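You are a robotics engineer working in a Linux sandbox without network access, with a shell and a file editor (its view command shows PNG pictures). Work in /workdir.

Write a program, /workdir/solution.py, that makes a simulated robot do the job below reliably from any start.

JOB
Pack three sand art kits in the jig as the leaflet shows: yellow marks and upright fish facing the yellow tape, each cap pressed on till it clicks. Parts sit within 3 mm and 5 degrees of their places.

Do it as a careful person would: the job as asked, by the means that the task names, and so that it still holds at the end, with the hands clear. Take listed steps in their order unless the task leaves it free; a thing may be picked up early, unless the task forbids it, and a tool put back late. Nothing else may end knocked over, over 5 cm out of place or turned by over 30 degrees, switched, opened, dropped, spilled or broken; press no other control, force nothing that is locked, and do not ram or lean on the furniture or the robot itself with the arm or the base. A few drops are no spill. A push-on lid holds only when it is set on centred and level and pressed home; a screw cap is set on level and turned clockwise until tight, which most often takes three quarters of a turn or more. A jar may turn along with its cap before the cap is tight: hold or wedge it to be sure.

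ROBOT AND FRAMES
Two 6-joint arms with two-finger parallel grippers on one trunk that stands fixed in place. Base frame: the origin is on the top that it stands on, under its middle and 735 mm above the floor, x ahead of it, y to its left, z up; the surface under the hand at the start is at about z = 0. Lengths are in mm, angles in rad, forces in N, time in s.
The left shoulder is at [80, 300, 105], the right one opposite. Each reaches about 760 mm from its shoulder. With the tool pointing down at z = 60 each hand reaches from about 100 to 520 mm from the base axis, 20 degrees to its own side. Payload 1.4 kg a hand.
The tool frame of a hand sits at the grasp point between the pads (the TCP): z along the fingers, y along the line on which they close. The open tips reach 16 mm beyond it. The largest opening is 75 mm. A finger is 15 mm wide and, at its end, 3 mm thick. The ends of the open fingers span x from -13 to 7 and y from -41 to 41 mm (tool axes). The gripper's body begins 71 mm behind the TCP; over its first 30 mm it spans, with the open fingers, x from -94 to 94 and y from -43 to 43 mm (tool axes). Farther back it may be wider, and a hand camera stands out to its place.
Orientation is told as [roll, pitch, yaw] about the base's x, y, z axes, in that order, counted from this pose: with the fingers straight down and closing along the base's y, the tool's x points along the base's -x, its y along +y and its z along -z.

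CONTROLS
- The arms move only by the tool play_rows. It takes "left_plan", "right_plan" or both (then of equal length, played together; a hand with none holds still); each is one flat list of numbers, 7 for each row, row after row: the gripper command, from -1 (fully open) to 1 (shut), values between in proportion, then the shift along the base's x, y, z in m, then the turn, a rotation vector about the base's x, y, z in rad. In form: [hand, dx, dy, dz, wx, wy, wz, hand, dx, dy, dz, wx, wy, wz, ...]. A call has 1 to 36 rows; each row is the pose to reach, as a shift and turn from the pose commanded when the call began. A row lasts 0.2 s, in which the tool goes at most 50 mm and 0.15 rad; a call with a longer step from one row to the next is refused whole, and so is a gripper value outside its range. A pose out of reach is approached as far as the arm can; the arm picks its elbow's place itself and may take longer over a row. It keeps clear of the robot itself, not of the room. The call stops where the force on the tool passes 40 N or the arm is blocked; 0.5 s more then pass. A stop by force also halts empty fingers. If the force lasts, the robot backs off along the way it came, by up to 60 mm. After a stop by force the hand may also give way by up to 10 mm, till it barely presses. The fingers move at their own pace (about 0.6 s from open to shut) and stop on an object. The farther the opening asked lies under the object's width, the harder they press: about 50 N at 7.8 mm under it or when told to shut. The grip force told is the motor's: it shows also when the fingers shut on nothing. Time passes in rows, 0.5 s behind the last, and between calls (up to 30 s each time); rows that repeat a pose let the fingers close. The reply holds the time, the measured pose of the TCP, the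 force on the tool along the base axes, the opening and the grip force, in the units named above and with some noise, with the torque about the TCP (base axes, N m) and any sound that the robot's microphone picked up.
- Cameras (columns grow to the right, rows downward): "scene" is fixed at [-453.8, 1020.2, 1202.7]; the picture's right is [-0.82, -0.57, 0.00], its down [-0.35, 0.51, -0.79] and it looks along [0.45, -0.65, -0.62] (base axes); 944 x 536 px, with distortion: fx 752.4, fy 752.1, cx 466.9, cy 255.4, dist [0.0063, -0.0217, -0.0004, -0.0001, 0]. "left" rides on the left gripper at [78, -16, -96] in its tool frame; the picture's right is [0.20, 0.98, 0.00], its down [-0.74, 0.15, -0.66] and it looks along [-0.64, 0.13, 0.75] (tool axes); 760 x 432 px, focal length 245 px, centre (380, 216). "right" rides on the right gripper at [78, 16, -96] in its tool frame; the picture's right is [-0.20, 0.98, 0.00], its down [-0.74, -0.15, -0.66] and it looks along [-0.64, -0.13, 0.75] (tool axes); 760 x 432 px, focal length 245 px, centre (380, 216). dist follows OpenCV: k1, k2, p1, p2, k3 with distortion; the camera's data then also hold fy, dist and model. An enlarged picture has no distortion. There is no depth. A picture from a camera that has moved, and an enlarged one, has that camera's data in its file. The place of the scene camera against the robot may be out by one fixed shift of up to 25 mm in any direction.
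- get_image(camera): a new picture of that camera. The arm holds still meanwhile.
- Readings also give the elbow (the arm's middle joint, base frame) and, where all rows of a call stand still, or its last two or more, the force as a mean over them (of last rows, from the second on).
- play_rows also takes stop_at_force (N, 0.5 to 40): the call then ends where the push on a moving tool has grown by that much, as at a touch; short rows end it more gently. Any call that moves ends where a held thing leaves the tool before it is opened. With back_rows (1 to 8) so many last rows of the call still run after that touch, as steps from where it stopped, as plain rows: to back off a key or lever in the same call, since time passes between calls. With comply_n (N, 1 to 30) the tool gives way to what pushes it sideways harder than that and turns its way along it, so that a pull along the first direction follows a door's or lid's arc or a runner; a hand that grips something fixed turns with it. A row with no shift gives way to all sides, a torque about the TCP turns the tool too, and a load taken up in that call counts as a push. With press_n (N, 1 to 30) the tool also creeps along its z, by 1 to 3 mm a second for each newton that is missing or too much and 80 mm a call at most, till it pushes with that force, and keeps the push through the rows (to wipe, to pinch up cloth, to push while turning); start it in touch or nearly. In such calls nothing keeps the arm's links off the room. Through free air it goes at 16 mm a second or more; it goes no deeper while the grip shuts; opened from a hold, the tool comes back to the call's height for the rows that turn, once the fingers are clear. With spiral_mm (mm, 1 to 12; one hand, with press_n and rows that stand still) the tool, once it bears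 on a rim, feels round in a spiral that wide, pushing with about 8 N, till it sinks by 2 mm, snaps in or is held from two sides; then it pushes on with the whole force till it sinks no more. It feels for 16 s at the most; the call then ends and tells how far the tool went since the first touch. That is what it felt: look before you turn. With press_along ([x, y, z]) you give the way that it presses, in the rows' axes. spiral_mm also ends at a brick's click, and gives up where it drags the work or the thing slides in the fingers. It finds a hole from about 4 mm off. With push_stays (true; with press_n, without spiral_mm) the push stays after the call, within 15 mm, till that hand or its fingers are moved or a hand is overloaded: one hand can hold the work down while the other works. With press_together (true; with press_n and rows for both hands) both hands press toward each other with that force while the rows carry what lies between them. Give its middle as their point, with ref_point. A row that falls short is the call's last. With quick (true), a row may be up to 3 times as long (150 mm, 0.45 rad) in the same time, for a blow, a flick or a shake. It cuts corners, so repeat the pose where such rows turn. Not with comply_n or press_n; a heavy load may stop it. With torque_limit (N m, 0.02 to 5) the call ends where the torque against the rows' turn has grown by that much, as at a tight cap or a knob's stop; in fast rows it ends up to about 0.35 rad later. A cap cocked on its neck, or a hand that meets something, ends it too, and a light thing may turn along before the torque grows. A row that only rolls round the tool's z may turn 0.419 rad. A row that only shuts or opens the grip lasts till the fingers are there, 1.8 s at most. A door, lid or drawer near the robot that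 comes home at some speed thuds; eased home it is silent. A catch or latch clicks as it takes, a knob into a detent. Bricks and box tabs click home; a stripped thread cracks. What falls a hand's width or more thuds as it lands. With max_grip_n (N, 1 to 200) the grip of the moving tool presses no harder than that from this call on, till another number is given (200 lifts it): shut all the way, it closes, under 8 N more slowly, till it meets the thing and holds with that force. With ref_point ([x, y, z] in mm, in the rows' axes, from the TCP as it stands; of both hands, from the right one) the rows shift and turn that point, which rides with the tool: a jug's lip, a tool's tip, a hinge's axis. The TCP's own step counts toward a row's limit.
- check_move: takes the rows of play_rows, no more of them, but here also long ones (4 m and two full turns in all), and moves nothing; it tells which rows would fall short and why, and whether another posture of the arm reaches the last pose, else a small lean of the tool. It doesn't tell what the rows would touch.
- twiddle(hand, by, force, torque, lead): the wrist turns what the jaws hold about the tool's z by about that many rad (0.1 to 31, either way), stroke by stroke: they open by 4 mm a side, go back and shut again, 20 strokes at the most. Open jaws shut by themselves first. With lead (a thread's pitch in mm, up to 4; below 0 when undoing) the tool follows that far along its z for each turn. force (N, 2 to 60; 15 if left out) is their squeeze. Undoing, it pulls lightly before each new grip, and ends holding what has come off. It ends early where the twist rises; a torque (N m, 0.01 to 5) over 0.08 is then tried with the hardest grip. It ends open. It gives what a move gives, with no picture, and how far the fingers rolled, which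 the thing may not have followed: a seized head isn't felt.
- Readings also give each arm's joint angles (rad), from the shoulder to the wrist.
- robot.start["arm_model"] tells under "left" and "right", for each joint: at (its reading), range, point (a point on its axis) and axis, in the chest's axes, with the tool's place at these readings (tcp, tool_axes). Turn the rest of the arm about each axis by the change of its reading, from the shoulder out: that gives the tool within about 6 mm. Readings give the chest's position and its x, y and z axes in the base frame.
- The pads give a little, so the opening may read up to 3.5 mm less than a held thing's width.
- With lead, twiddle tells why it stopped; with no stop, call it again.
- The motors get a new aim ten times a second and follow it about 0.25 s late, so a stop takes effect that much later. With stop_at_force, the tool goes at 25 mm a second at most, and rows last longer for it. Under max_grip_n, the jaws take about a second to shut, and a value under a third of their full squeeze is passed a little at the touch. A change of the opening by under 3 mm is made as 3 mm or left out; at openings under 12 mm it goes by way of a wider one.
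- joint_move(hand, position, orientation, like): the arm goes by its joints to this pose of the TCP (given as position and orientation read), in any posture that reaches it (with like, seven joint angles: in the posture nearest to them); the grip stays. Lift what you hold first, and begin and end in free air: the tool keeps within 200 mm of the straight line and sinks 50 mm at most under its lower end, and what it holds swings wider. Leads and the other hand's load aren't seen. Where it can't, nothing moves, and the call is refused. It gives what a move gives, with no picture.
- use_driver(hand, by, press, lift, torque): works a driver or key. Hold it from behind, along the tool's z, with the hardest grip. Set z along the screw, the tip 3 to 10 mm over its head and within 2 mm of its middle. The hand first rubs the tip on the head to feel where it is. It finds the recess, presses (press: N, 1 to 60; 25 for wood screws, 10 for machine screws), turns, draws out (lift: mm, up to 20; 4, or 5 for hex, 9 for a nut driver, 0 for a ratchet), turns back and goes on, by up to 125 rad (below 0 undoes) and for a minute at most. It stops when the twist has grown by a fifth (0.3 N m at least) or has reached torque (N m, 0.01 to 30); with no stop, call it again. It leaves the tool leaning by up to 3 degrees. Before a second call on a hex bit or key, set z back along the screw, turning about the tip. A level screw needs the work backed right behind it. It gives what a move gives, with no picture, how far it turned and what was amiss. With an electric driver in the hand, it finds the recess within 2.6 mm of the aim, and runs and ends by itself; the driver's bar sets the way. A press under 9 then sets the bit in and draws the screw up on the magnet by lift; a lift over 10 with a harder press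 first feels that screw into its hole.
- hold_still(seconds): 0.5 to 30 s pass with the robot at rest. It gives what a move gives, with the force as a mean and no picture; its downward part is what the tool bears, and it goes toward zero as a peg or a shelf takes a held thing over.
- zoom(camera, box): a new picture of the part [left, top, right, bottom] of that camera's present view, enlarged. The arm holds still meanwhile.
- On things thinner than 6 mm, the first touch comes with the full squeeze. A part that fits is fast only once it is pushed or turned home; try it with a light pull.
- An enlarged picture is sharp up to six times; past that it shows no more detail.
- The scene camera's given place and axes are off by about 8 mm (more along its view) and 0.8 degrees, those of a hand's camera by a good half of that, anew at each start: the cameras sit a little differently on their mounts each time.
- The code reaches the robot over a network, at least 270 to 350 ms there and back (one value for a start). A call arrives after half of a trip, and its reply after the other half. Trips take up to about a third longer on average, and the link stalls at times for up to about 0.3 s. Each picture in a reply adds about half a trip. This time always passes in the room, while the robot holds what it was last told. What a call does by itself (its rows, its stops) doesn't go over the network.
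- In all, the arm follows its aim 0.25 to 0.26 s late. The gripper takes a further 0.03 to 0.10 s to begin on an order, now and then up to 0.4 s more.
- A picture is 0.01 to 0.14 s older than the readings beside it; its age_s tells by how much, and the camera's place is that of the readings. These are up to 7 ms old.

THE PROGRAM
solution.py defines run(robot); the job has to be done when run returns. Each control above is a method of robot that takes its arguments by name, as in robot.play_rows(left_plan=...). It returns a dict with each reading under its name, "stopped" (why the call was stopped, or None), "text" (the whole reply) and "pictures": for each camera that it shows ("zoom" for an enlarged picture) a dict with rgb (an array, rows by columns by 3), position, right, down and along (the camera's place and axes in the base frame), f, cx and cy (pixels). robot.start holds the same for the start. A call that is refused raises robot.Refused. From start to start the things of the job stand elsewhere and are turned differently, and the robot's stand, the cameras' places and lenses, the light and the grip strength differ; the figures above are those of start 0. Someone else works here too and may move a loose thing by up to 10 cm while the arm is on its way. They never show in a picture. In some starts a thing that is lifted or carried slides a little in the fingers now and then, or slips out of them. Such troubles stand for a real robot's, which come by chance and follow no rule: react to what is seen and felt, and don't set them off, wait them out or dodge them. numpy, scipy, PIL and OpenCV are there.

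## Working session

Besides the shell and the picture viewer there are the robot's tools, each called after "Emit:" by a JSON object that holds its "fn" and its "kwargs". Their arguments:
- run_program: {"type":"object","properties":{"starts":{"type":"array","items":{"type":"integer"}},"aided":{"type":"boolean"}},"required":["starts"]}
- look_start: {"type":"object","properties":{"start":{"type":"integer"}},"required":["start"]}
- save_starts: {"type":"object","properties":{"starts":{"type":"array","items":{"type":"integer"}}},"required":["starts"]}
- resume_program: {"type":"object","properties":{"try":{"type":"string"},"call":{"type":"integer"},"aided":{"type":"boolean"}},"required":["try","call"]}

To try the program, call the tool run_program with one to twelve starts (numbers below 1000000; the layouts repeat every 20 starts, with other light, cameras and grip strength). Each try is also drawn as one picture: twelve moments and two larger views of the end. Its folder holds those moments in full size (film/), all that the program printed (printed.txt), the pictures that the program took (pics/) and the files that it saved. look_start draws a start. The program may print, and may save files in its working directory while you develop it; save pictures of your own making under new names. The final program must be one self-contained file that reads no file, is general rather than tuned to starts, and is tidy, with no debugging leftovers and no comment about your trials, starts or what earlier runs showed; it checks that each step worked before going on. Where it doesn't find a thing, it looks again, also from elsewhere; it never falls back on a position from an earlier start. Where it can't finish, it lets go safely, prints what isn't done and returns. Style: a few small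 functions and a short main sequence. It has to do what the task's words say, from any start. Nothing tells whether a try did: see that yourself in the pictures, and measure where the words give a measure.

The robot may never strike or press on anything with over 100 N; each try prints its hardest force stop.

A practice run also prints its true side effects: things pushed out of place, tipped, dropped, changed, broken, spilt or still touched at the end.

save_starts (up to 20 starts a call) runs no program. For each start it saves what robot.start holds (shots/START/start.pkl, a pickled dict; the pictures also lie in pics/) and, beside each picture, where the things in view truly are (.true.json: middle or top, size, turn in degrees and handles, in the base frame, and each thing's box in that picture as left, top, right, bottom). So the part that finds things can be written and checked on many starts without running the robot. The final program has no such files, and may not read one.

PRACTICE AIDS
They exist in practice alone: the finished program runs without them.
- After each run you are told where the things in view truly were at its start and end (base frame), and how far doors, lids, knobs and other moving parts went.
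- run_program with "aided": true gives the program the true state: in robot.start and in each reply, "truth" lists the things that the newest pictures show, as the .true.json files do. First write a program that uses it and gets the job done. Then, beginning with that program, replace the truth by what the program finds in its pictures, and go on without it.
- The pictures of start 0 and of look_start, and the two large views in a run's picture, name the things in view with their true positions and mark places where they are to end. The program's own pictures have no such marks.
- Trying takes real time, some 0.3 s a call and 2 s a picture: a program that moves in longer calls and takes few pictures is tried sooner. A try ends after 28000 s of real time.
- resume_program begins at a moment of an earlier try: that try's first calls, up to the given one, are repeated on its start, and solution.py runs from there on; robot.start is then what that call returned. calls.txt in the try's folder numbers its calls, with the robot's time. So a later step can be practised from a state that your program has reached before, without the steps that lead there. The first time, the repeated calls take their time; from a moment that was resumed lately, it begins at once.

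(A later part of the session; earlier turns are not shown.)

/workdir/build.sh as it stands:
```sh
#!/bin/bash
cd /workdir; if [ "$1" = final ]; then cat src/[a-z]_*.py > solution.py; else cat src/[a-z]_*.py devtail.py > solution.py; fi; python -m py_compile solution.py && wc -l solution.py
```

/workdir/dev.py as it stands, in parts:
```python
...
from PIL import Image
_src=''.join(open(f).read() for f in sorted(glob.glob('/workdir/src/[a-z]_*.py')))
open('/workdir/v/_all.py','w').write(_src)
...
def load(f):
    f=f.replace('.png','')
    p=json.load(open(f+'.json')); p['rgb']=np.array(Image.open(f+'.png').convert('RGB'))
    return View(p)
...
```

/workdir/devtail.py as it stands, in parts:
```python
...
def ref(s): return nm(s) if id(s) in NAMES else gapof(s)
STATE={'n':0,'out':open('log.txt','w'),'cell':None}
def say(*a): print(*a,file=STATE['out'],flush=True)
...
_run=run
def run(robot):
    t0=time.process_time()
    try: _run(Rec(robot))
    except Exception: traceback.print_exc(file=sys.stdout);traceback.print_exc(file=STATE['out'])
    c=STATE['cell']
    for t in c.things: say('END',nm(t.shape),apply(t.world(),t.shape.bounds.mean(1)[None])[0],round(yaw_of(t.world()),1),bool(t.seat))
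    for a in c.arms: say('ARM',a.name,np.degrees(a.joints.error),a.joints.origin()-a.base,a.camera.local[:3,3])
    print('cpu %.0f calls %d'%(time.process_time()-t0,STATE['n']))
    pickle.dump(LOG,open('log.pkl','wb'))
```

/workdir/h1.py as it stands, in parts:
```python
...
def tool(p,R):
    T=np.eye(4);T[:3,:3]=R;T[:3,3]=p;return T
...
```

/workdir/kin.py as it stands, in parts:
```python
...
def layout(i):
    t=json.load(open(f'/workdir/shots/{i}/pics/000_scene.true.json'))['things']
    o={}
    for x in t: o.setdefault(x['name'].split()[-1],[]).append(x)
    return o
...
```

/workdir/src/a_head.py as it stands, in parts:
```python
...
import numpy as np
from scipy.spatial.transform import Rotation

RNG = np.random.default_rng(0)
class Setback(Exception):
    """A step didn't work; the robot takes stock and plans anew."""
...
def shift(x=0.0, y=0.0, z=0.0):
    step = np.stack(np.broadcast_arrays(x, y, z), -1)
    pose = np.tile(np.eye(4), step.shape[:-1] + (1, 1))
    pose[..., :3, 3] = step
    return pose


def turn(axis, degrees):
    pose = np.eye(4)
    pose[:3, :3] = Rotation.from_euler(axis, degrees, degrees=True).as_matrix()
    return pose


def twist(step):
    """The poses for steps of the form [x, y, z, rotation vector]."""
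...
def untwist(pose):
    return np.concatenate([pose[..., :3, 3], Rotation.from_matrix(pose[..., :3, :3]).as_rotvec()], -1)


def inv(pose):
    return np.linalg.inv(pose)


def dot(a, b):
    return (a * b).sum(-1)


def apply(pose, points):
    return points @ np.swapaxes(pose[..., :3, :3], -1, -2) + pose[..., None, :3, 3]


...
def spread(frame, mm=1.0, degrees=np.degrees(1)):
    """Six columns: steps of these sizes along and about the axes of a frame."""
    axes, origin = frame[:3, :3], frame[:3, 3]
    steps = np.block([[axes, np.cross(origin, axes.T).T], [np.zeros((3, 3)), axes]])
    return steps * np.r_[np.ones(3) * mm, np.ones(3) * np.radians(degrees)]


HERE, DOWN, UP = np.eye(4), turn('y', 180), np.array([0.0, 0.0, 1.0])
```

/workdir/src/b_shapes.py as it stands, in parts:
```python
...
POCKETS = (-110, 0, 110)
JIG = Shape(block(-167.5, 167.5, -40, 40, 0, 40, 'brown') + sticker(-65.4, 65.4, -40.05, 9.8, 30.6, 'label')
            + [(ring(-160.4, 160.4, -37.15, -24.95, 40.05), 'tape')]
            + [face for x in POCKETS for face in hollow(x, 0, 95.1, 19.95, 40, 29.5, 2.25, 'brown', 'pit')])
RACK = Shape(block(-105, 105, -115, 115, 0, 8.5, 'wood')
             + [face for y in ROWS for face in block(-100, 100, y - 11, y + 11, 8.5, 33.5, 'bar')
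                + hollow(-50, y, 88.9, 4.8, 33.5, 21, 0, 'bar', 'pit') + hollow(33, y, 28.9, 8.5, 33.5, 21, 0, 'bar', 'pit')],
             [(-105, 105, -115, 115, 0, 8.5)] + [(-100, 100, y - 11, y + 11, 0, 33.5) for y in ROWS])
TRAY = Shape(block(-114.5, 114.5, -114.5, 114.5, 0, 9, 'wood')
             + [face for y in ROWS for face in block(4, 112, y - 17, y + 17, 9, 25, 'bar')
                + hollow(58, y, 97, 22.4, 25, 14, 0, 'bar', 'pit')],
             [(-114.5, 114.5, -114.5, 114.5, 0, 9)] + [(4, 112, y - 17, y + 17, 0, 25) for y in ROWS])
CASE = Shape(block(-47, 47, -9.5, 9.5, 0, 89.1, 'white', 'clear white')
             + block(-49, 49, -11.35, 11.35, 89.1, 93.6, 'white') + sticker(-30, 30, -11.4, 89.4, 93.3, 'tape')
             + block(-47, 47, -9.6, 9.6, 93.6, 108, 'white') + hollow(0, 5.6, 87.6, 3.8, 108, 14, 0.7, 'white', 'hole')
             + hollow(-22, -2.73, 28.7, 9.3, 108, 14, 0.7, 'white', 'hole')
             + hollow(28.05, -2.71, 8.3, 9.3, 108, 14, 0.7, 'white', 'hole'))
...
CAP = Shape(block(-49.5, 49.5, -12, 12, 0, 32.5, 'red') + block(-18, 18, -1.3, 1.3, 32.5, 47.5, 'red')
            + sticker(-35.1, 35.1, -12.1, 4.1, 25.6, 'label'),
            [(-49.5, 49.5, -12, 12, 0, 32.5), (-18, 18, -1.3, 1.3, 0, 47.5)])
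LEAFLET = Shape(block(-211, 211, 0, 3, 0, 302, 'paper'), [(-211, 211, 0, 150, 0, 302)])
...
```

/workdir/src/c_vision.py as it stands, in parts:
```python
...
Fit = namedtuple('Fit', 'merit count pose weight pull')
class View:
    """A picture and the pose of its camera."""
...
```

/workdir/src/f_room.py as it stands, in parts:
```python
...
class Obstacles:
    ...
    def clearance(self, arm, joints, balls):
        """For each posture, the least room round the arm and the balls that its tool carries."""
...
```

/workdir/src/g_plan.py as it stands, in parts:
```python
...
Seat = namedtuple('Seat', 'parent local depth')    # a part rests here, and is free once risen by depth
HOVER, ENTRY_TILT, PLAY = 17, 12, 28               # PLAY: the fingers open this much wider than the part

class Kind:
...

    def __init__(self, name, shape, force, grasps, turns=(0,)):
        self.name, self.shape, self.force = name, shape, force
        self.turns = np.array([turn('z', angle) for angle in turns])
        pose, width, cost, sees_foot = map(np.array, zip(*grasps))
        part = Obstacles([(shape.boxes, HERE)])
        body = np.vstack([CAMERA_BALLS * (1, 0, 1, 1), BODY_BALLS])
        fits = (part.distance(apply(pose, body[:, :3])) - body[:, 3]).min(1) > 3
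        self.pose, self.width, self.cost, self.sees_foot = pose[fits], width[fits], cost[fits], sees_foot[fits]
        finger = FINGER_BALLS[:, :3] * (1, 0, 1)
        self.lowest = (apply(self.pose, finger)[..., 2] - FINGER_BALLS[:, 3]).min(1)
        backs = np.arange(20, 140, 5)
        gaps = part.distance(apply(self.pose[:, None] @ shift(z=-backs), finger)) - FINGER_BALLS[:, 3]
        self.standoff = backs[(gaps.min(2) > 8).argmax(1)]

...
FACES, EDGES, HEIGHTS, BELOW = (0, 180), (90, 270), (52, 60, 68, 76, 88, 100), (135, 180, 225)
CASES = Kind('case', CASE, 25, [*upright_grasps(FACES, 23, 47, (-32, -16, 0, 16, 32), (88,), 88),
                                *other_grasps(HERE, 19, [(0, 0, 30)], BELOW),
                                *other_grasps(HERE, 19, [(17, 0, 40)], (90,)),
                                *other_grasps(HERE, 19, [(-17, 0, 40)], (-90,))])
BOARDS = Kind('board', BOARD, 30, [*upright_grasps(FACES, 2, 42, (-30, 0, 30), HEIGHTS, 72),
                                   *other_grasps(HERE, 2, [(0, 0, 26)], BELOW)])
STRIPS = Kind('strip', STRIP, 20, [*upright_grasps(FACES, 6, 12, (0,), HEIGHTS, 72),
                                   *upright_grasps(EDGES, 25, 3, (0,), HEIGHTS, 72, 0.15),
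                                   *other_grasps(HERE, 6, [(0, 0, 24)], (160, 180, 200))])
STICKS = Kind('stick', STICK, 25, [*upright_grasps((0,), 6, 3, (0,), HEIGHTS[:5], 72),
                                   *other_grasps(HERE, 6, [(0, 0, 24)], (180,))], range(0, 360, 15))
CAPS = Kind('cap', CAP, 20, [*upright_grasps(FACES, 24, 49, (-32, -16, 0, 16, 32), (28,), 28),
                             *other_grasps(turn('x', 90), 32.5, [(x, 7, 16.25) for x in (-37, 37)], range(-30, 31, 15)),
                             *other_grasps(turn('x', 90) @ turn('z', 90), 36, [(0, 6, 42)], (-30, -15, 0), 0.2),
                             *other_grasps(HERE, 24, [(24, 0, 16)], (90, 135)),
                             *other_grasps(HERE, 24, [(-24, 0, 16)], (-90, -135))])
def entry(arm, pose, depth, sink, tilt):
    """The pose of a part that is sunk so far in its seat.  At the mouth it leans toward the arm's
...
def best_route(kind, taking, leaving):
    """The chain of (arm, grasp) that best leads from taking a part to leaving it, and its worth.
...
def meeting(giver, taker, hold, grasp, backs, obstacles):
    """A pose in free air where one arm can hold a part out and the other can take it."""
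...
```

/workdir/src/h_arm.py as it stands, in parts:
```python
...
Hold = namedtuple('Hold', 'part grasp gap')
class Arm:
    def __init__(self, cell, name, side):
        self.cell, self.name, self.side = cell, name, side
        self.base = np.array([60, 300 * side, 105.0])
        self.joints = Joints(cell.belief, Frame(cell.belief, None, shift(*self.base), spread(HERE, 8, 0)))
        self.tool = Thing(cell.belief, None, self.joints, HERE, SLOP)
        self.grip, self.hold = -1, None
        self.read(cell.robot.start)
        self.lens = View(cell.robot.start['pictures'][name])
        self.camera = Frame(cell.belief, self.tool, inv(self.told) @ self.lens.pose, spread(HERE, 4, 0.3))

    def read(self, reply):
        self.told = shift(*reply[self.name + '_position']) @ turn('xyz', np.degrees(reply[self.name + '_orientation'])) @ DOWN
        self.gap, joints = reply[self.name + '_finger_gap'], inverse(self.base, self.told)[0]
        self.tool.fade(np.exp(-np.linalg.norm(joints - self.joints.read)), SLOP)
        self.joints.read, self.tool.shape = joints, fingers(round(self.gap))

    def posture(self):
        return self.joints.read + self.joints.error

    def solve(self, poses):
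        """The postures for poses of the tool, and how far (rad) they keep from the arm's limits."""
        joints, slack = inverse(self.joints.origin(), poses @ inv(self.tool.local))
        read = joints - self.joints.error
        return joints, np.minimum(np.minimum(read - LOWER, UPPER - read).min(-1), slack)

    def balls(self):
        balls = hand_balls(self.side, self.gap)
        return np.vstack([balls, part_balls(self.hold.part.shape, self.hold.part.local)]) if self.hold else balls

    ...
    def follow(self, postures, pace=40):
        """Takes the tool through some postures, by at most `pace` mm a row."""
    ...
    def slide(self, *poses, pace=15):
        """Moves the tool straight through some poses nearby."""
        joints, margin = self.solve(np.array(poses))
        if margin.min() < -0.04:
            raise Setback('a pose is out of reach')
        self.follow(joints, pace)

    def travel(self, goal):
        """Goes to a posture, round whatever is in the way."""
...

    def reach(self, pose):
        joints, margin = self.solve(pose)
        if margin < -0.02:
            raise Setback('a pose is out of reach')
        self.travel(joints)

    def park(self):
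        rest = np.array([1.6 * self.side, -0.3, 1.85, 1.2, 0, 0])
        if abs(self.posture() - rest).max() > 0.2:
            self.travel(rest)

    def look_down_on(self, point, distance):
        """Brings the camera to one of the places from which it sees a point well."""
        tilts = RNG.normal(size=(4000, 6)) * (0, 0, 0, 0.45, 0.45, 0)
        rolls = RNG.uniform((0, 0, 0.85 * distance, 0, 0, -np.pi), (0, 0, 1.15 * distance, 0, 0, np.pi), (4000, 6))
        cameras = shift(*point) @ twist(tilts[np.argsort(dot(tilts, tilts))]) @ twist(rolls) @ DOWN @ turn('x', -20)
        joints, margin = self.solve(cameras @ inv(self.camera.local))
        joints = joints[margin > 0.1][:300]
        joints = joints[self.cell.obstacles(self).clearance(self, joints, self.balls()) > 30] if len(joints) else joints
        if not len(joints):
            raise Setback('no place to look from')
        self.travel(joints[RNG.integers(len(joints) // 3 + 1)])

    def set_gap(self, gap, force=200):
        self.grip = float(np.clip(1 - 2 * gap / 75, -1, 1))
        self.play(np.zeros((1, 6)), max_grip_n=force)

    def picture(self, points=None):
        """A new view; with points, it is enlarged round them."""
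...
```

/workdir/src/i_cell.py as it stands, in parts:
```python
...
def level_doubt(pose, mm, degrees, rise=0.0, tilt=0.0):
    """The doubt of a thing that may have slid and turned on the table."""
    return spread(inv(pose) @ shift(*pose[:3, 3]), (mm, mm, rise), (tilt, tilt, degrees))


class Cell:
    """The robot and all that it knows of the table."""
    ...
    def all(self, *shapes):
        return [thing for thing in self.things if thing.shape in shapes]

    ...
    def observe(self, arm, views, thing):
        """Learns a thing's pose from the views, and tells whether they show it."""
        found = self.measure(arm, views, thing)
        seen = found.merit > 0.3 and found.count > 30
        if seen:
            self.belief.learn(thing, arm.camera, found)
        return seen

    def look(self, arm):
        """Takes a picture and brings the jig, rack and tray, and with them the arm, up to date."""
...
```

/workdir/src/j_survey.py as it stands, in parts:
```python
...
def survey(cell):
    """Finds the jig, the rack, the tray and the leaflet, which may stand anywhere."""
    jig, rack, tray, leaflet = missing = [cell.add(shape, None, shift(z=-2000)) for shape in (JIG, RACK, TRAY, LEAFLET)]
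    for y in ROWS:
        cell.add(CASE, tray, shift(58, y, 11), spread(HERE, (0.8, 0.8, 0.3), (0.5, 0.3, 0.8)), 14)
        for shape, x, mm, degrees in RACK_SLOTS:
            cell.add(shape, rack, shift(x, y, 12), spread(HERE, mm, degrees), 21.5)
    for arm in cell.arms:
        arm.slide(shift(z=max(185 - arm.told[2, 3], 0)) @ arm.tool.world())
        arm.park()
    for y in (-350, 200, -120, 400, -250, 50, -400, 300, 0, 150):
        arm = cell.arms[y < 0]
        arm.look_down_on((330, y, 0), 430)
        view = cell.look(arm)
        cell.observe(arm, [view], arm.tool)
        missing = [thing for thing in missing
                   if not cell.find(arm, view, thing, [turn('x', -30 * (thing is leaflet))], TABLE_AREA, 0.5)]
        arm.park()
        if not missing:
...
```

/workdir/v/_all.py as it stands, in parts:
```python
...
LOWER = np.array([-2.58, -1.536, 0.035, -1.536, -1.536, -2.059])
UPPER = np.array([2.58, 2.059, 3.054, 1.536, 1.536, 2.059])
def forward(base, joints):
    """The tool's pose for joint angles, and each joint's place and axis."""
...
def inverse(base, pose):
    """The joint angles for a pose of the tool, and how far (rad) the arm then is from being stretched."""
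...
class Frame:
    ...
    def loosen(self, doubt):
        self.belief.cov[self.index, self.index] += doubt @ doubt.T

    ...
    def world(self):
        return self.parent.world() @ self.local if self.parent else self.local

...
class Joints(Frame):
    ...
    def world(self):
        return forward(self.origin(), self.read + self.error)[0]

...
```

```bash
cd /workdir && python - <<'E'
s=open('src/j_survey.py').read()
s=s.replace("arm.slide(shift(z=max(185 - arm.told[2, 3], 0)) @ arm.tool.world())\n","arm.follow([arm.posture() - (0, 0.35, 0, 0, 0, 0)])\n")
s=s[:s.index('\n\ndef run(robot)')]
open('src/j_survey.py','w').write(s)
s=open('src/h_arm.py').read()
s=s.replace('''    def reach(self, pose):
        joints, margin = self.solve(pose)
        if margin < -0.02:
            raise Setback('a pose is out of reach')
        self.travel(joints)
''','''    def reach(self, *poses):
        """Travels to the first of these poses that is easy to reach, or else to the last."""
        joints, margin = self.solve(np.array(poses))
        easy = (margin > 0.04) & (self.cell.obstacles(self).clearance(self, joints, self.balls()) > 6)
        if not easy.any() and margin[-1] < -0.02:
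            raise Setback('a pose is out of reach')
        self.travel(joints[easy.argmax() if easy.any() else -1])
''')
open('src/h_arm.py','w').write(s)
s=open('src/g_plan.py').read()
s=s.replace("def __init__(self, name, shape, force, grasps, turns=(0,)):\n        self.name, self.shape, self.force = name, shape, force","def __init__(self, name, shape, force, tilt, grasps, turns=(0,)):\n        self.name, self.shape, self.force, self.tilt = name, shape, force, tilt")
s=s.replace("CASE, 25, [","CASE, 40, 5, [").replace("BOARD, 30, [","BOARD, 50, 10, [").replace("STRIP, 20, [","STRIP, 30, 10, [").replace("STICK, 25, [","STICK, 40, 10, [").replace("CAP, 20, [","CAP, 30, 4, [")
s=s.replace("HOVER, ENTRY_TILT, PLAY = 17, 12, 28","HOVER, PLAY = 17, 28")
open('src/g_plan.py','w').write(s)
E
cat > src/k_act.py <<'E'


# ---------------------------------------------------------------- handling parts

def corners(thing, low=-np.inf, high=np.inf):
    """The corners of a thing, or of its slice between two heights."""
    bounds = np.vstack([thing.shape.bounds[:2], thing.shape.bounds[2].clip(low, high)])
    return apply(thing.world(), np.array(list(itertools.product(*bounds))))


def take(cell, arm, kind, part, grasp, spin):
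    """Closes the fingers on a part, guided by the hand's camera."""
    def goal(back):
        return part.world() @ spin @ kind.pose[grasp] @ shift(z=-back)

    width, back = kind.width[grasp], kind.standoff[grasp]
    arm.set_gap(width + PLAY)
    arm.reach(goal(back + 25), goal(back + 12), goal(back))
    view = cell.look(arm)
    for other in cell.arms:
        if part.parent is other.tool:
            cell.observe(arm, [view], other.tool)
    for step in (back, 10):
        if not cell.observe(arm, [arm.picture(corners(part))], part):
            raise Setback(f'a {kind.name} is not where it was')
        arm.slide(goal(step))
    cell.observe(arm, [arm.picture(corners(part))], part)
    arm.slide(goal(4))
    arm.slide(goal(0))
    arm.set_gap(0, kind.force)
    if not max(width - 4.5, 0.5) < arm.gap < width + 3:
        arm.set_gap(width + PLAY)
        arm.slide(goal(back))
        raise Setback(f'the fingers missed a {kind.name}')
    off = untwist(inv(arm.tool.world()) @ goal(0)) * (1, 0, 1, 0, 1, 0)
    part.put(arm.tool, twist(off) @ inv(kind.pose[grasp]), spread(kind.pose[grasp], (1.2, 0.3, 1.2), (0.7, 1.5, 0.7)))
    part.seat, arm.hold = None, Hold(part, grasp, arm.gap)


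def let_go(arm, kind, way):
    """Opens the fingers and draws them back by a step in the tool's frame."""
    grasp, arm.hold = arm.hold.grasp, None
    arm.set_gap(kind.width[grasp] + PLAY)
    arm.slide(arm.tool.world() @ way)


def pick_up(cell, arm, kind, part, grasp, spin):
    take(cell, arm, kind, part, grasp, spin)
    start = arm.tool.world()
    arm.slide(shift(z=part.depth + HOVER) @ start, pace=8)
    if arm.solve(shift(z=part.depth + HOVER + 15) @ start)[1] > 0.03:
        arm.slide(shift(z=part.depth + HOVER + 15) @ start)


def hand_over(cell, giver, taker, kind, grasp):
    part, held, _ = giver.hold
    pose, ease = meeting(giver, taker, inv(part.local), kind.pose[grasp], kind.standoff[[held, grasp]] + 25, cell.obstacles())
    if ease < 0.03:
        raise Setback('the hands have no place to meet')
    taker.park()
    giver.reach(pose @ inv(part.local))
    cell.observe(giver, [giver.picture(corners(part))], part)
    take(cell, taker, kind, part, grasp, HERE)
    let_go(giver, kind, shift(z=-kind.standoff[held] - 20))


def put(cell, arm, kind, seat, spin):
    """Brings the held part over its seat, lines it up by eye and lowers it in."""
    def goal(sink):
        return entry(arm, seat.parent.world() @ seat.local @ spin, seat.depth, sink, kind.tilt) @ inv(part.local)

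    def lag(sink):
        return (part.world() - goal(sink) @ part.local)[:3, 3]

    def line_up(sink):
        arm.slide(goal(sink), pace=8)
        mouth = corners(part, high=40)
        view = arm.picture(np.vstack([mouth, mouth - UP * 35]))
        seat.parent.loosen(level_doubt(seat.parent.world(), 0.2, 0.1))
        cell.observe(arm, [view], seat.parent)
        cell.observe(arm, [view], part)

    part, grasp, _ = arm.hold
    arm.reach(goal(-HOVER - 20), goal(-HOVER - 10), goal(-HOVER))
    view = cell.look(arm)
    part.loosen(spread(kind.pose[grasp], (1.5, 0, 1.5), (0, 2.5, 0)))
    if not cell.observe(arm, [view], seat.parent):
        raise Setback(f'the place for a {kind.name} is not where it was')
    cell.observe(arm, [view], part)
    line_up(-HOVER)
    for _ in range(5):
        for sink in (-10, -6):
            line_up(sink)
        for sink in (-3, 0, 11):
            arm.slide(goal(sink), pace=4)
            say('      lag', sink, lag(sink), 'in seat frame', (seat.parent.world() @ seat.local)[:3, :3].T @ lag(sink))
        if lag(11)[2] < 5:
            break
        part.loosen(spread(kind.pose[grasp], (1, 0, 1), (0, 2, 0)))
    else:
        arm.slide(goal(-HOVER))
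        raise Setback(f'a {kind.name} would not go in')
    deepest = kind.sink(seat.depth)[grasp]
    for sink in [sink for sink in (22, 45) if sink < deepest - 6] + [deepest]:
        arm.slide(goal(sink), pace=6)
        say('      lag', sink, lag(sink))
    if kind is CAPS:
        arm.play(np.zeros((10, 6)), press_n=25, press_along=[0, 0, -1])
        say('      lag', lag(deepest))
        arm.play(np.zeros((3, 6)))
    part.put(seat.parent, seat.local @ spin, spread(HERE, (0.6, 0.6, 0.4), (1, 0.4, 0.6)))
    part.seat, part.depth = seat, seat.depth
    let_go(arm, kind, shift(*arm.tool.world()[2, :3] * 10) if seat.depth > 50 else shift(z=-kind.standoff[grasp]))
    view = cell.look(arm)
    cell.observe(arm, [view], part)


# ---------------------------------------------------------------- the job

def plan(cell, kind, seats):
    """The part to be packed next, its seat, the route there, and how the part is to be turned at both ends."""
    def tables(thing, pose, depth, tilt, but):
        obstacles = cell.obstacles(but=but)
        scores, spins = np.array([ease(arm, kind, pose, depth, obstacles, tilt) for arm in cell.arms]).transpose(1, 0, 2)
        for failed, index, grasp in cell.failures:
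            scores[index, grasp] *= 0.5 if failed is thing else 1
        return scores, spins.astype(int)

    holders = [arm for arm in cell.arms if arm.hold]
    if holders:
        parts, taking = [holders[0].hold.part], np.zeros((1, 2, 2, len(kind.pose)), int)
        taking[0, 0, cell.arms.index(holders[0]), holders[0].hold.grasp] = 1
    else:
        parts = [part for part in cell.all(kind.shape) if not part.seat]
        taking = [tables(part, part.world(), part.depth, 0, part) for part in parts]
    leaving = [tables(seat, seat.parent.world() @ seat.local, seat.depth, kind.tilt, None) for seat in seats]
    routes = [[best_route(kind, start[0], end[0]) for end in leaving] for start in taking]
    costs = np.minimum([[cost for cost, _ in row] for row in routes], 99)
    p, s = min(zip(*linear_sum_assignment(costs)), key=lambda pair: costs[pair])
    if costs[p, s] == 99:
        raise Setback(f'no {kind.name} can be brought to its place')
    route = routes[p][s][1]
    return parts[p], seats[s], route, kind.turns[[taking[p][1][route[0]], leaving[s][1][route[-1]]]]


def advance(cell, kind, seats):
    """Takes the next step with a part: picks it up, hands it over or puts it in."""
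    part, seat, route, spins = plan(cell, kind, seats)
    (index, grasp), holds = route[0], any(arm.hold for arm in cell.arms)
    arm, other = cell.arms[index], cell.arms[1 - index]
    try:
        if holds and len(route) > 1:
            hand_over(cell, arm, other, kind, route[1][1])
        elif holds:
            other.park()
            put(cell, arm, kind, seat, spins[1])
        else:
            other.park()
            pick_up(cell, arm, kind, part, grasp, spins[0])
    except Setback:
        cell.failures.append((seat if holds else part, *route[-1 if holds else 0]))
        raise


def pack(cell, kind, seats):
    setbacks = 0
    while seats := [seat for seat in seats if not any(thing.seat is seat for thing in cell.things)]:
        try:
            advance(cell, kind, seats)
        except Setback:
            setbacks += 1
            if setbacks > 2:
                raise


def run(robot):
    cell = Cell(robot)
    survey(cell)
    pack(cell, CASES, [Seat(cell.all(JIG)[0], shift(x, 0, 10.5), 29.5) for x in POCKETS])
    for kind, place, depth in ((BOARDS, (0, 5.6, 2), 106), (STRIPS, (-22, -2.73, 2), 106), (STICKS, (28.05, -2.71, 2), 106),
                               (CAPS, (0, 0, 93.6), 14.4)):
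        pack(cell, kind, [Seat(case, shift(*place), depth) for case in cell.all(CASE)])
    for arm in cell.arms:
        arm.park()
E
sed -i 's/^from scipy.spatial.transform import Rotation/from scipy.optimize import linear_sum_assignment\nfrom scipy.spatial.transform import Rotation/' src/a_head.py
cat > mock.py <<'E'
"""kinematic mock with oracle vision: checks the logic only"""
import sys,os,glob,json,pickle,time
os.makedirs('/workdir/v/mock',exist_ok=True);sys.path.insert(0,'/workdir')
from kin import layout
os.chdir('/workdir/v/mock')
def play(i):
    G={};src=''.join(open(f).read() for f in sorted(glob.glob('/workdir/src/[a-z]_*.py')))+open('/workdir/devtail.py').read().replace("'log.txt'",f"'log{i}.txt'")
    open('all.py','w').write(src);exec(compile(src,'all.py','exec'),G);globals().update({k:v for k,v in G.items() if k not in('run','time','sys')})
    L=layout(i);J=shift(*L['jig'][0]['centre'][:2])@turn('z',L['jig'][0]['yaw'])
    R=shift(L['strip'][1]['centre'][0],L['strip'][1]['centre'][1]+33)@turn('z',-90)
    c=L['case'][1];T=shift(*c['centre'][:2])@turn('z',c['yaw'])@shift(-58)
    caps=[shift(*c['centre'])@turn('z',c['yaw'])@turn('x',-c['tilt'])@shift(z=-24) for c in L['cap']]
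    true={id(JIG):[J],id(RACK):[R],id(TRAY):[T],id(LEAFLET):[shift(R[0,3]+160,R[1,3]+315)@turn('z',-90)@turn('x',-30)],id(CAP):caps}
    class Robot:
        Refused=RuntimeError
        def __init__(s):
            s.start=pickle.load(open(f'/workdir/shots/{i}/start.pkl','rb'));s.st={k:v for k,v in s.start.items() if k!='pictures'};s.worst=99;s.pics=0
        def play_rows(s,left_plan=None,right_plan=None,**o):
            h='left' if left_plan else 'right';P=np.reshape(left_plan or right_plan,(-1,7));assert len(P)<=36
            arm=STATE['cell'].arms[h=='right'];Rs=Rotation.from_rotvec(np.vstack([[0,0,0],P[:,4:]]))
            assert (Rs[1:]*Rs[:-1].inv()).magnitude().max()<.15 and np.linalg.norm(np.diff(np.vstack([[0,0,0],P[:,1:4]]),axis=0),axis=1).max()<.05
            Ts=np.tile(arm.told,(len(P),1,1));Ts[:,:3,3]+=P[:,1:4]*1000;Ts[:,:3,:3]=Rs[1:].as_matrix()@arm.told[:3,:3]
            q,sl=inverse(arm.base,Ts);m=np.minimum(np.minimum(q-LOWER,UPPER-q).min(1),sl).min()
            if m<0: say('   MOCK limit',m);print('limit',round(m,3),end=' ')
            s.st[h+'_position']=Ts[-1,:3,3];s.st[h+'_orientation']=Rotation.from_matrix((Ts[-1]@DOWN)[:3,:3]).as_euler('xyz')
            gap=(1-P[-1,0])*37.5
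            if gap<1:
                f=sys._getframe()
                while f and f.f_code.co_name!='take': f=f.f_back
                gap=f.f_locals['width']-1 if f and f.f_locals['arm'] is arm else s.st[h+'_finger_gap']
            s.st[h+'_finger_gap']=gap;s.st['time']+=.2*len(P)+.85
            return dict(s.st)
        def get_image(s,camera): s.pics+=1;return {'pictures':{camera:dict(s.start['pictures'][camera])}}
        def zoom(s,camera,box): s.pics+=1;assert min(box)>=0 and box[2]<=760 and box[3]<=432;return {'pictures':{'zoom':dict(s.start['pictures'][camera])}}
    def ofit(views,shape,riders,guess,others,doubt):
        return Fit(.8,200,guess,np.diag([4]*3+[1e4]*3),np.zeros(6))
    def ofind(s,arm,view,thing,rests,area,least):
        if not true.get(id(thing.shape)): return True
        thing.put(None,true[id(thing.shape)].pop(0),spread(HERE,1,.1));return True
    G['fit']=ofit;Cell.find=ofind
    r=Robot();print(i,end=': ');G['run'](r)
    t=open(f'log{i}.txt').read();print('   t=%.0f pics %d handovers %d setbacks'%(r.st['time'],r.pics,t.count('>> hand_over')),[l[11:] for l in t.split('\n') if l.startswith('!!')],'done',sum(bool(x.seat) for x in STATE['cell'].things),flush=True)
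for i in map(int,sys.argv[1:]): play(i)
E
export OMP_NUM_THREADS=1 OPENBLAS_NUM_THREADS=1; time python mock.py 0 1
```

```text
0: Traceback (most recent call last):
  File "all.py", line 1265, in run
    try: _run(Rec(robot))
         ~~~~^^^^^^^^^^^^
  File "all.py", line 1198, in run
    survey(cell)
    ~~~~~~^^^^^^
  File "all.py", line 1252, in g
    say('>>',name,*[getattr(x,'name',None) or (nm(x.shape)+str(x.world()[:3,3].round()) if isinstance(x,Thing) else x if isinstance(x,(int,np.integer)) else '') for x in a]);return f(*a,**k)
                                                                                                                                                                                     ~^^^^^^^^
  File "all.py", line 998, in survey
    arm.look_down_on((330, y, 0), 430)
    ~~~~~~~~~~~~~~~~^^^^^^^^^^^^^^^^^^
  File "all.py", line 872, in look_down_on
    raise Setback('no place to look from')
Setback: no place to look from
cpu 0 calls 4
   t=10 pics 0 handovers 0 setbacks ['no place to look from'] done 0
1: Traceback (most recent call last):
  File "all.py", line 1265, in run
    try: _run(Rec(robot))
         ~~~~^^^^^^^^^^^^
  File "all.py", line 1198, in run
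    survey(cell)
    ~~~~~~^^^^^^
  File "all.py", line 1252, in g
    say('>>',name,*[getattr(x,'name',None) or (nm(x.shape)+str(x.world()[:3,3].round()) if isinstance(x,Thing) else x if isinstance(x,(int,np.integer)) else '') for x in a]);return f(*a,**k)
                                                                                                                                                                                     ~^^^^^^^^
  File "all.py", line 998, in survey
    arm.look_down_on((330, y, 0), 430)
    ~~~~~~~~~~~~~~~~^^^^^^^^^^^^^^^^^^
  File "all.py", line 872, in look_down_on
    raise Setback('no place to look from')
Setback: no place to look from
cpu 0 calls 4
   t=10 pics 0 handovers 0 setbacks ['no place to look from'] done 0
real	0m1.043s
user	0m0.725s
sys	0m0.126s
```

```bash
cd /workdir && cat > t1.py <<'E'
from dev import *
base=np.array([60,-300,105.])
v=View(pickle.load(open('shots/0/start.pkl','rb'))['pictures']['right']);s=pickle.load(open('shots/0/start.pkl','rb'))
M=inv(shift(*s['right_position'])@turn('xyz',np.degrees(s['right_orientation']))@DOWN)@v.pose
q=RNG.uniform(LOWER+.1,UPPER-.1,(400000,6));q[:,0]*=.6
T=forward(base,q)[0];C=T@M
for pt in ((300,-350,0),(300,-100,0),(480,-100,100)):
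  loc=apply(inv(C),np.array([pt],float))[:,0];uv=loc[:,:2]/loc[:,2:];d=np.linalg.norm(loc,axis=1)
  steep=np.degrees(np.arccos((C[:,2,3]-pt[2])/d))
  for vv in (-.6,-.36,0):
    ok=(loc[:,2]>0)&(abs(uv[:,0])<.25)&(abs(uv[:,1]-vv)<.15)&(T[:,2,3]>170)&(T[:,0,3]<450)&(T[:,0,3]>-50)
    print(pt,vv,[(D,int((ok&(abs(d-D)<30)).sum()),np.percentile(steep[ok&(abs(d-D)<30)],[5,50]).round().tolist()) for D in (280,330,380,430,480) if (ok&(abs(d-D)<30)).any()])
print(forward(base,np.array([-1.6,-0.3,1.85,1.2,0,0]))[0])
E
python t1.py
```

```text
(300, -350, 0) -0.6 [(280, 13, [20.0, 31.0]), (330, 21, [28.0, 38.0])]
(300, -350, 0) -0.36 [(280, 9, [8.0, 12.0]), (330, 22, [8.0, 20.0]), (380, 1, [44.0, 44.0])]
(300, -350, 0) 0 [(280, 1, [16.0, 16.0]), (330, 29, [12.0, 22.0]), (380, 34, [13.0, 34.0]), (430, 10, [15.0, 32.0])]
(300, -100, 0) -0.6 [(280, 5, [20.0, 44.0]), (330, 29, [20.0, 44.0]), (380, 27, [29.0, 45.0]), (430, 5, [37.0, 45.0])]
(300, -100, 0) -0.36 [(280, 9, [12.0, 20.0]), (330, 26, [15.0, 37.0]), (380, 33, [12.0, 42.0]), (430, 12, [22.0, 44.0]), (480, 1, [25.0, 25.0])]
(300, -100, 0) 0 [(280, 1, [28.0, 28.0]), (330, 37, [12.0, 26.0]), (380, 66, [12.0, 30.0]), (430, 51, [14.0, 36.0]), (480, 15, [19.0, 39.0])]
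(480, -100, 100) -0.6 [(280, 61, [28.0, 65.0]), (330, 122, [41.0, 69.0]), (380, 151, [47.0, 69.0]), (430, 126, [44.0, 66.0]), (480, 56, [53.0, 69.0])]
(480, -100, 100) -0.36 [(280, 57, [29.0, 55.0]), (330, 107, [37.0, 60.0]), (380, 144, [42.0, 63.0]), (430, 152, [43.0, 65.0]), (480, 70, [43.0, 64.0])]
(480, -100, 100) 0 [(280, 51, [29.0, 50.0]), (330, 71, [31.0, 59.0]), (380, 123, [33.0, 59.0]), (430, 164, [33.0, 62.0]), (480, 126, [45.0, 66.0])]
[[   0.03    1.     -0.01   53.09]
 [   0.92   -0.03   -0.38 -536.67]
 [  -0.38   -0.     -0.92  183.31]
 [   0.      0.      0.      1.  ]]
```

```bash
cd /workdir && python - <<'E'
s=open('src/h_arm.py').read()
i=s.index("        tilts = RNG.normal");j=s.index("        joints, margin = self.solve(cameras")
s=s[:i]+'''        tilts = RNG.normal(size=(9000, 6)) * (0, 0, 0, 0.45, 0.45, 0)
        rolls = RNG.uniform((0, 0, 0.85 * distance, 0, 0, -np.pi), (0, 0, 1.2 * distance, 0, 0, np.pi), (9000, 6))
        aims = RNG.uniform((0, 0, 0, -0.45, -0.2, 0), (0, 0, 0, -0.05, 0.2, 0), (9000, 6))
        cameras = shift(*point) @ twist(tilts[np.argsort(dot(tilts, tilts))]) @ twist(rolls) @ DOWN @ twist(aims)
'''+s[j:]
open('src/h_arm.py','w').write(s)
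s=open('src/j_survey.py').read()
s=s.replace("(330, y, 0), 430","(310, y, 0), 370").replace("(-350, 200, -120, 400, -250, 50, -400, 300, 0, 150)","(-350, 200, -100, 400, -250, 50, -450, 300, -10, 500)")
open('src/j_survey.py','w').write(s)
E
export OMP_NUM_THREADS=1 OPENBLAS_NUM_THREADS=1; time python mock.py 0 1
```

```text
0: cpu 10 calls 612
   t=806 pics 180 handovers 7 setbacks [] done 15
1: cpu 11 calls 609
   t=818 pics 180 handovers 7 setbacks [] done 15
real	0m21.918s
user	0m21.587s
sys	0m0.283s
```

```bash
cd /workdir && ./build.sh
```

```text
1272 solution.py
```

Emit:
{"fn": "run_program", "kwargs": {"starts": [4,10], "aided": true}}

```text
start 4: the program ran to its end; ended at 15 s after 6 calls; force stops 0; side effects: none; picture: runs/009_start4/film.png
truly, at the start (base frame, mm): packing jig middle [263.0, -84.0, 20.0], turned -32.0 degrees; clear kit case middle [215.0, 137.0, 65.0], turned -90.0 degrees; fish picture board middle [214.0, -375.0, 71.0], turned -90.0 degrees; carded sand strip middle [215.0, -458.0, 67.0], turned -90.0 degrees; long peeling stick middle [213.0, -509.0, 68.0], turned -90.0 degrees; clear kit case middle [295.0, 137.0, 65.0], turned -90.0 degrees; fish picture board middle [294.0, -375.0, 71.0], turned -90.0 degrees; carded sand strip middle [295.0, -458.0, 67.0], turned -90.0 degrees; long peeling stick middle [294.0, -512.0, 68.0], turned -90.0 degrees; clear kit case middle [375.0, 137.0, 65.0], turned -90.0 degrees; fish picture board middle [377.0, -375.0, 71.0], turned -90.0 degrees; carded sand strip middle [375.0, -458.0, 67.0], turned -90.0 degrees; long peeling stick middle [376.0, -508.0, 68.0], turned -90.0 degrees; red header cap middle [215.0, 255.0, 33.0], turned -90.0 degrees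; red header cap middle [307.0, 295.0, 21.0], turned 118.0 degrees; red header cap middle [408.0, 254.0, 21.0], turned 38.0 degrees
truly, at the end (base frame, mm): packing jig middle [263.0, -84.0, 20.0], turned -32.0 degrees; clear kit case middle [215.0, 137.0, 65.0], turned -90.0 degrees; fish picture board middle [214.0, -375.0, 71.0], turned -90.0 degrees; carded sand strip middle [215.0, -458.0, 67.0], turned -90.0 degrees; long peeling stick middle [213.0, -509.0, 68.0], turned -90.0 degrees; clear kit case middle [295.0, 137.0, 65.0], turned -90.0 degrees; fish picture board middle [294.0, -375.0, 71.0], turned -90.0 degrees; carded sand strip middle [295.0, -458.0, 67.0], turned -90.0 degrees; long peeling stick middle [294.0, -512.0, 68.0], turned -90.0 degrees; clear kit case middle [375.0, 137.0, 65.0], turned -90.0 degrees; fish picture board middle [377.0, -375.0, 71.0], turned -90.0 degrees; carded sand strip middle [375.0, -458.0, 67.0], turned -90.0 degrees; long peeling stick middle [376.0, -508.0, 68.0], turned -90.0 degrees; red header cap middle [215.0, 255.0, 33.0], turned -90.0 degrees; red header cap middle [307.0, 295.0, 21.0], turned 118.0 degrees; red header cap middle [408.0, 254.0, 21.0], turned 38.0 degrees
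Traceback (most recent call last):
  File "solution.py", line 1266, in run
    try: _run(Rec(robot))
         ~~~~^^^^^^^^^^^^
  File "solution.py", line 1199, in run
    survey(cell)
    ~~~~~~^^^^^^
  File "solution.py", line 1253, in g
    say('>>',name,*[getattr(x,'name',None) or (nm(x.shape)+str(x.world()[:3,3].round()) if isinstance(x,Thing) else x if isinstance(x,(int,np.integer)) else '') for x in a]);return f(*a,**k)
                                                                                                                                                                                     ~^^^^^^^^
  File "solution.py", line 1003, in survey
    if not cell.find(arm, view, thing, [turn('x', -30 * (thing is leaflet))], TABLE_AREA, 0.5)]
           ~~~~~~~~~^^^^^^^^^^^^^^^^^^^^^^^^^^^^^^^^^^^^^^^^^^^^^^^^^^^^^^^^^^^^^^^^^^^^^^^^^^
  File "solution.py", line 1246, in _f
    STATE['quiet']=1;k=len(LOG);r=_find(s,arm,view,thing,*a);STATE['quiet']=0
                                  ~~~~~^^^^^^^^^^^^^^^^^^^^^
  File "solution.py", line 964, in find
    self.probe.put(None, pose, level_doubt(pose, size / 25, 5, *(4, 3) * (size < 200)))
                                                                ~~~~~~~^~~~~~~~~~~~~~
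TypeError: can't multiply sequence by non-int of type 'numpy.bool'
cpu 1 calls 6

start 10: the program ran to its end; ended at 14 s after 6 calls; force stops 0; side effects: none; picture: runs/009_start10/film.png
truly, at the start (base frame, mm): packing jig middle [275.0, -120.0, 20.0], turned -90.0 degrees; clear kit case middle [215.0, 137.0, 65.0], turned -90.0 degrees; fish picture board middle [214.0, -375.0, 71.0], turned -90.0 degrees; carded sand strip middle [215.0, -458.0, 67.0], turned -90.0 degrees; long peeling stick middle [212.0, -509.0, 68.0], turned -88.0 degrees; clear kit case middle [295.0, 137.0, 65.0], turned -90.0 degrees; fish picture board middle [294.0, -375.0, 71.0], turned -90.0 degrees; carded sand strip middle [295.0, -458.0, 67.0], turned -90.0 degrees; long peeling stick middle [294.0, -512.0, 68.0], turned -90.0 degrees; clear kit case middle [375.0, 137.0, 65.0], turned -90.0 degrees; fish picture board middle [377.0, -375.0, 71.0], turned -90.0 degrees; carded sand strip middle [375.0, -458.0, 67.0], turned -90.0 degrees; long peeling stick middle [376.0, -508.0, 68.0], turned -90.0 degrees; red header cap middle [215.0, 255.0, 33.0], turned -90.0 degrees; red header cap middle [295.0, 255.0, 33.0], turned -90.0 degrees; red header cap middle [375.0, 255.0, 33.0], turned -90.0 degrees
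truly, at the end (base frame, mm): packing jig middle [275.0, -120.0, 20.0], turned -90.0 degrees; clear kit case middle [215.0, 137.0, 65.0], turned -90.0 degrees; fish picture board middle [214.0, -375.0, 71.0], turned -90.0 degrees; carded sand strip middle [215.0, -458.0, 67.0], turned -90.0 degrees; long peeling stick middle [212.0, -509.0, 68.0], turned -88.0 degrees; clear kit case middle [295.0, 137.0, 65.0], turned -90.0 degrees; fish picture board middle [294.0, -375.0, 71.0], turned -90.0 degrees; carded sand strip middle [295.0, -458.0, 67.0], turned -90.0 degrees; long peeling stick middle [294.0, -512.0, 68.0], turned -90.0 degrees; clear kit case middle [375.0, 137.0, 65.0], turned -90.0 degrees; fish picture board middle [377.0, -375.0, 71.0], turned -90.0 degrees; carded sand strip middle [375.0, -458.0, 67.0], turned -90.0 degrees; long peeling stick middle [376.0, -508.0, 68.0], turned -90.0 degrees; red header cap middle [295.0, 255.0, 33.0], turned -90.0 degrees; red header cap middle [375.0, 255.0, 33.0], turned -90.0 degrees; card board middle [295.0, -425.0, 17.0], turned -90.0 degrees
Traceback (most recent call last):
  File "solution.py", line 1266, in run
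    try: _run(Rec(robot))
         ~~~~^^^^^^^^^^^^
  File "solution.py", line 1199, in run
    survey(cell)
    ~~~~~~^^^^^^
  File "solution.py", line 1253, in g
    say('>>',name,*[getattr(x,'name',None) or (nm(x.shape)+str(x.world()[:3,3].round()) if isinstance(x,Thing) else x if isinstance(x,(int,np.integer)) else '') for x in a]);return f(*a,**k)
                                                                                                                                                                                     ~^^^^^^^^
  File "solution.py", line 1003, in survey
    if not cell.find(arm, view, thing, [turn('x', -30 * (thing is leaflet))], TABLE_AREA, 0.5)]
           ~~~~~~~~~^^^^^^^^^^^^^^^^^^^^^^^^^^^^^^^^^^^^^^^^^^^^^^^^^^^^^^^^^^^^^^^^^^^^^^^^^^
  File "solution.py", line 1246, in _f
    STATE['quiet']=1;k=len(LOG);r=_find(s,arm,view,thing,*a);STATE['quiet']=0
                                  ~~~~~^^^^^^^^^^^^^^^^^^^^^
  File "solution.py", line 964, in find
    self.probe.put(None, pose, level_doubt(pose, size / 25, 5, *(4, 3) * (size < 200)))
                                                                ~~~~~~~^~~~~~~~~~~~~~
TypeError: can't multiply sequence by non-int of type 'numpy.bool'
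cpu 1 calls 6
```

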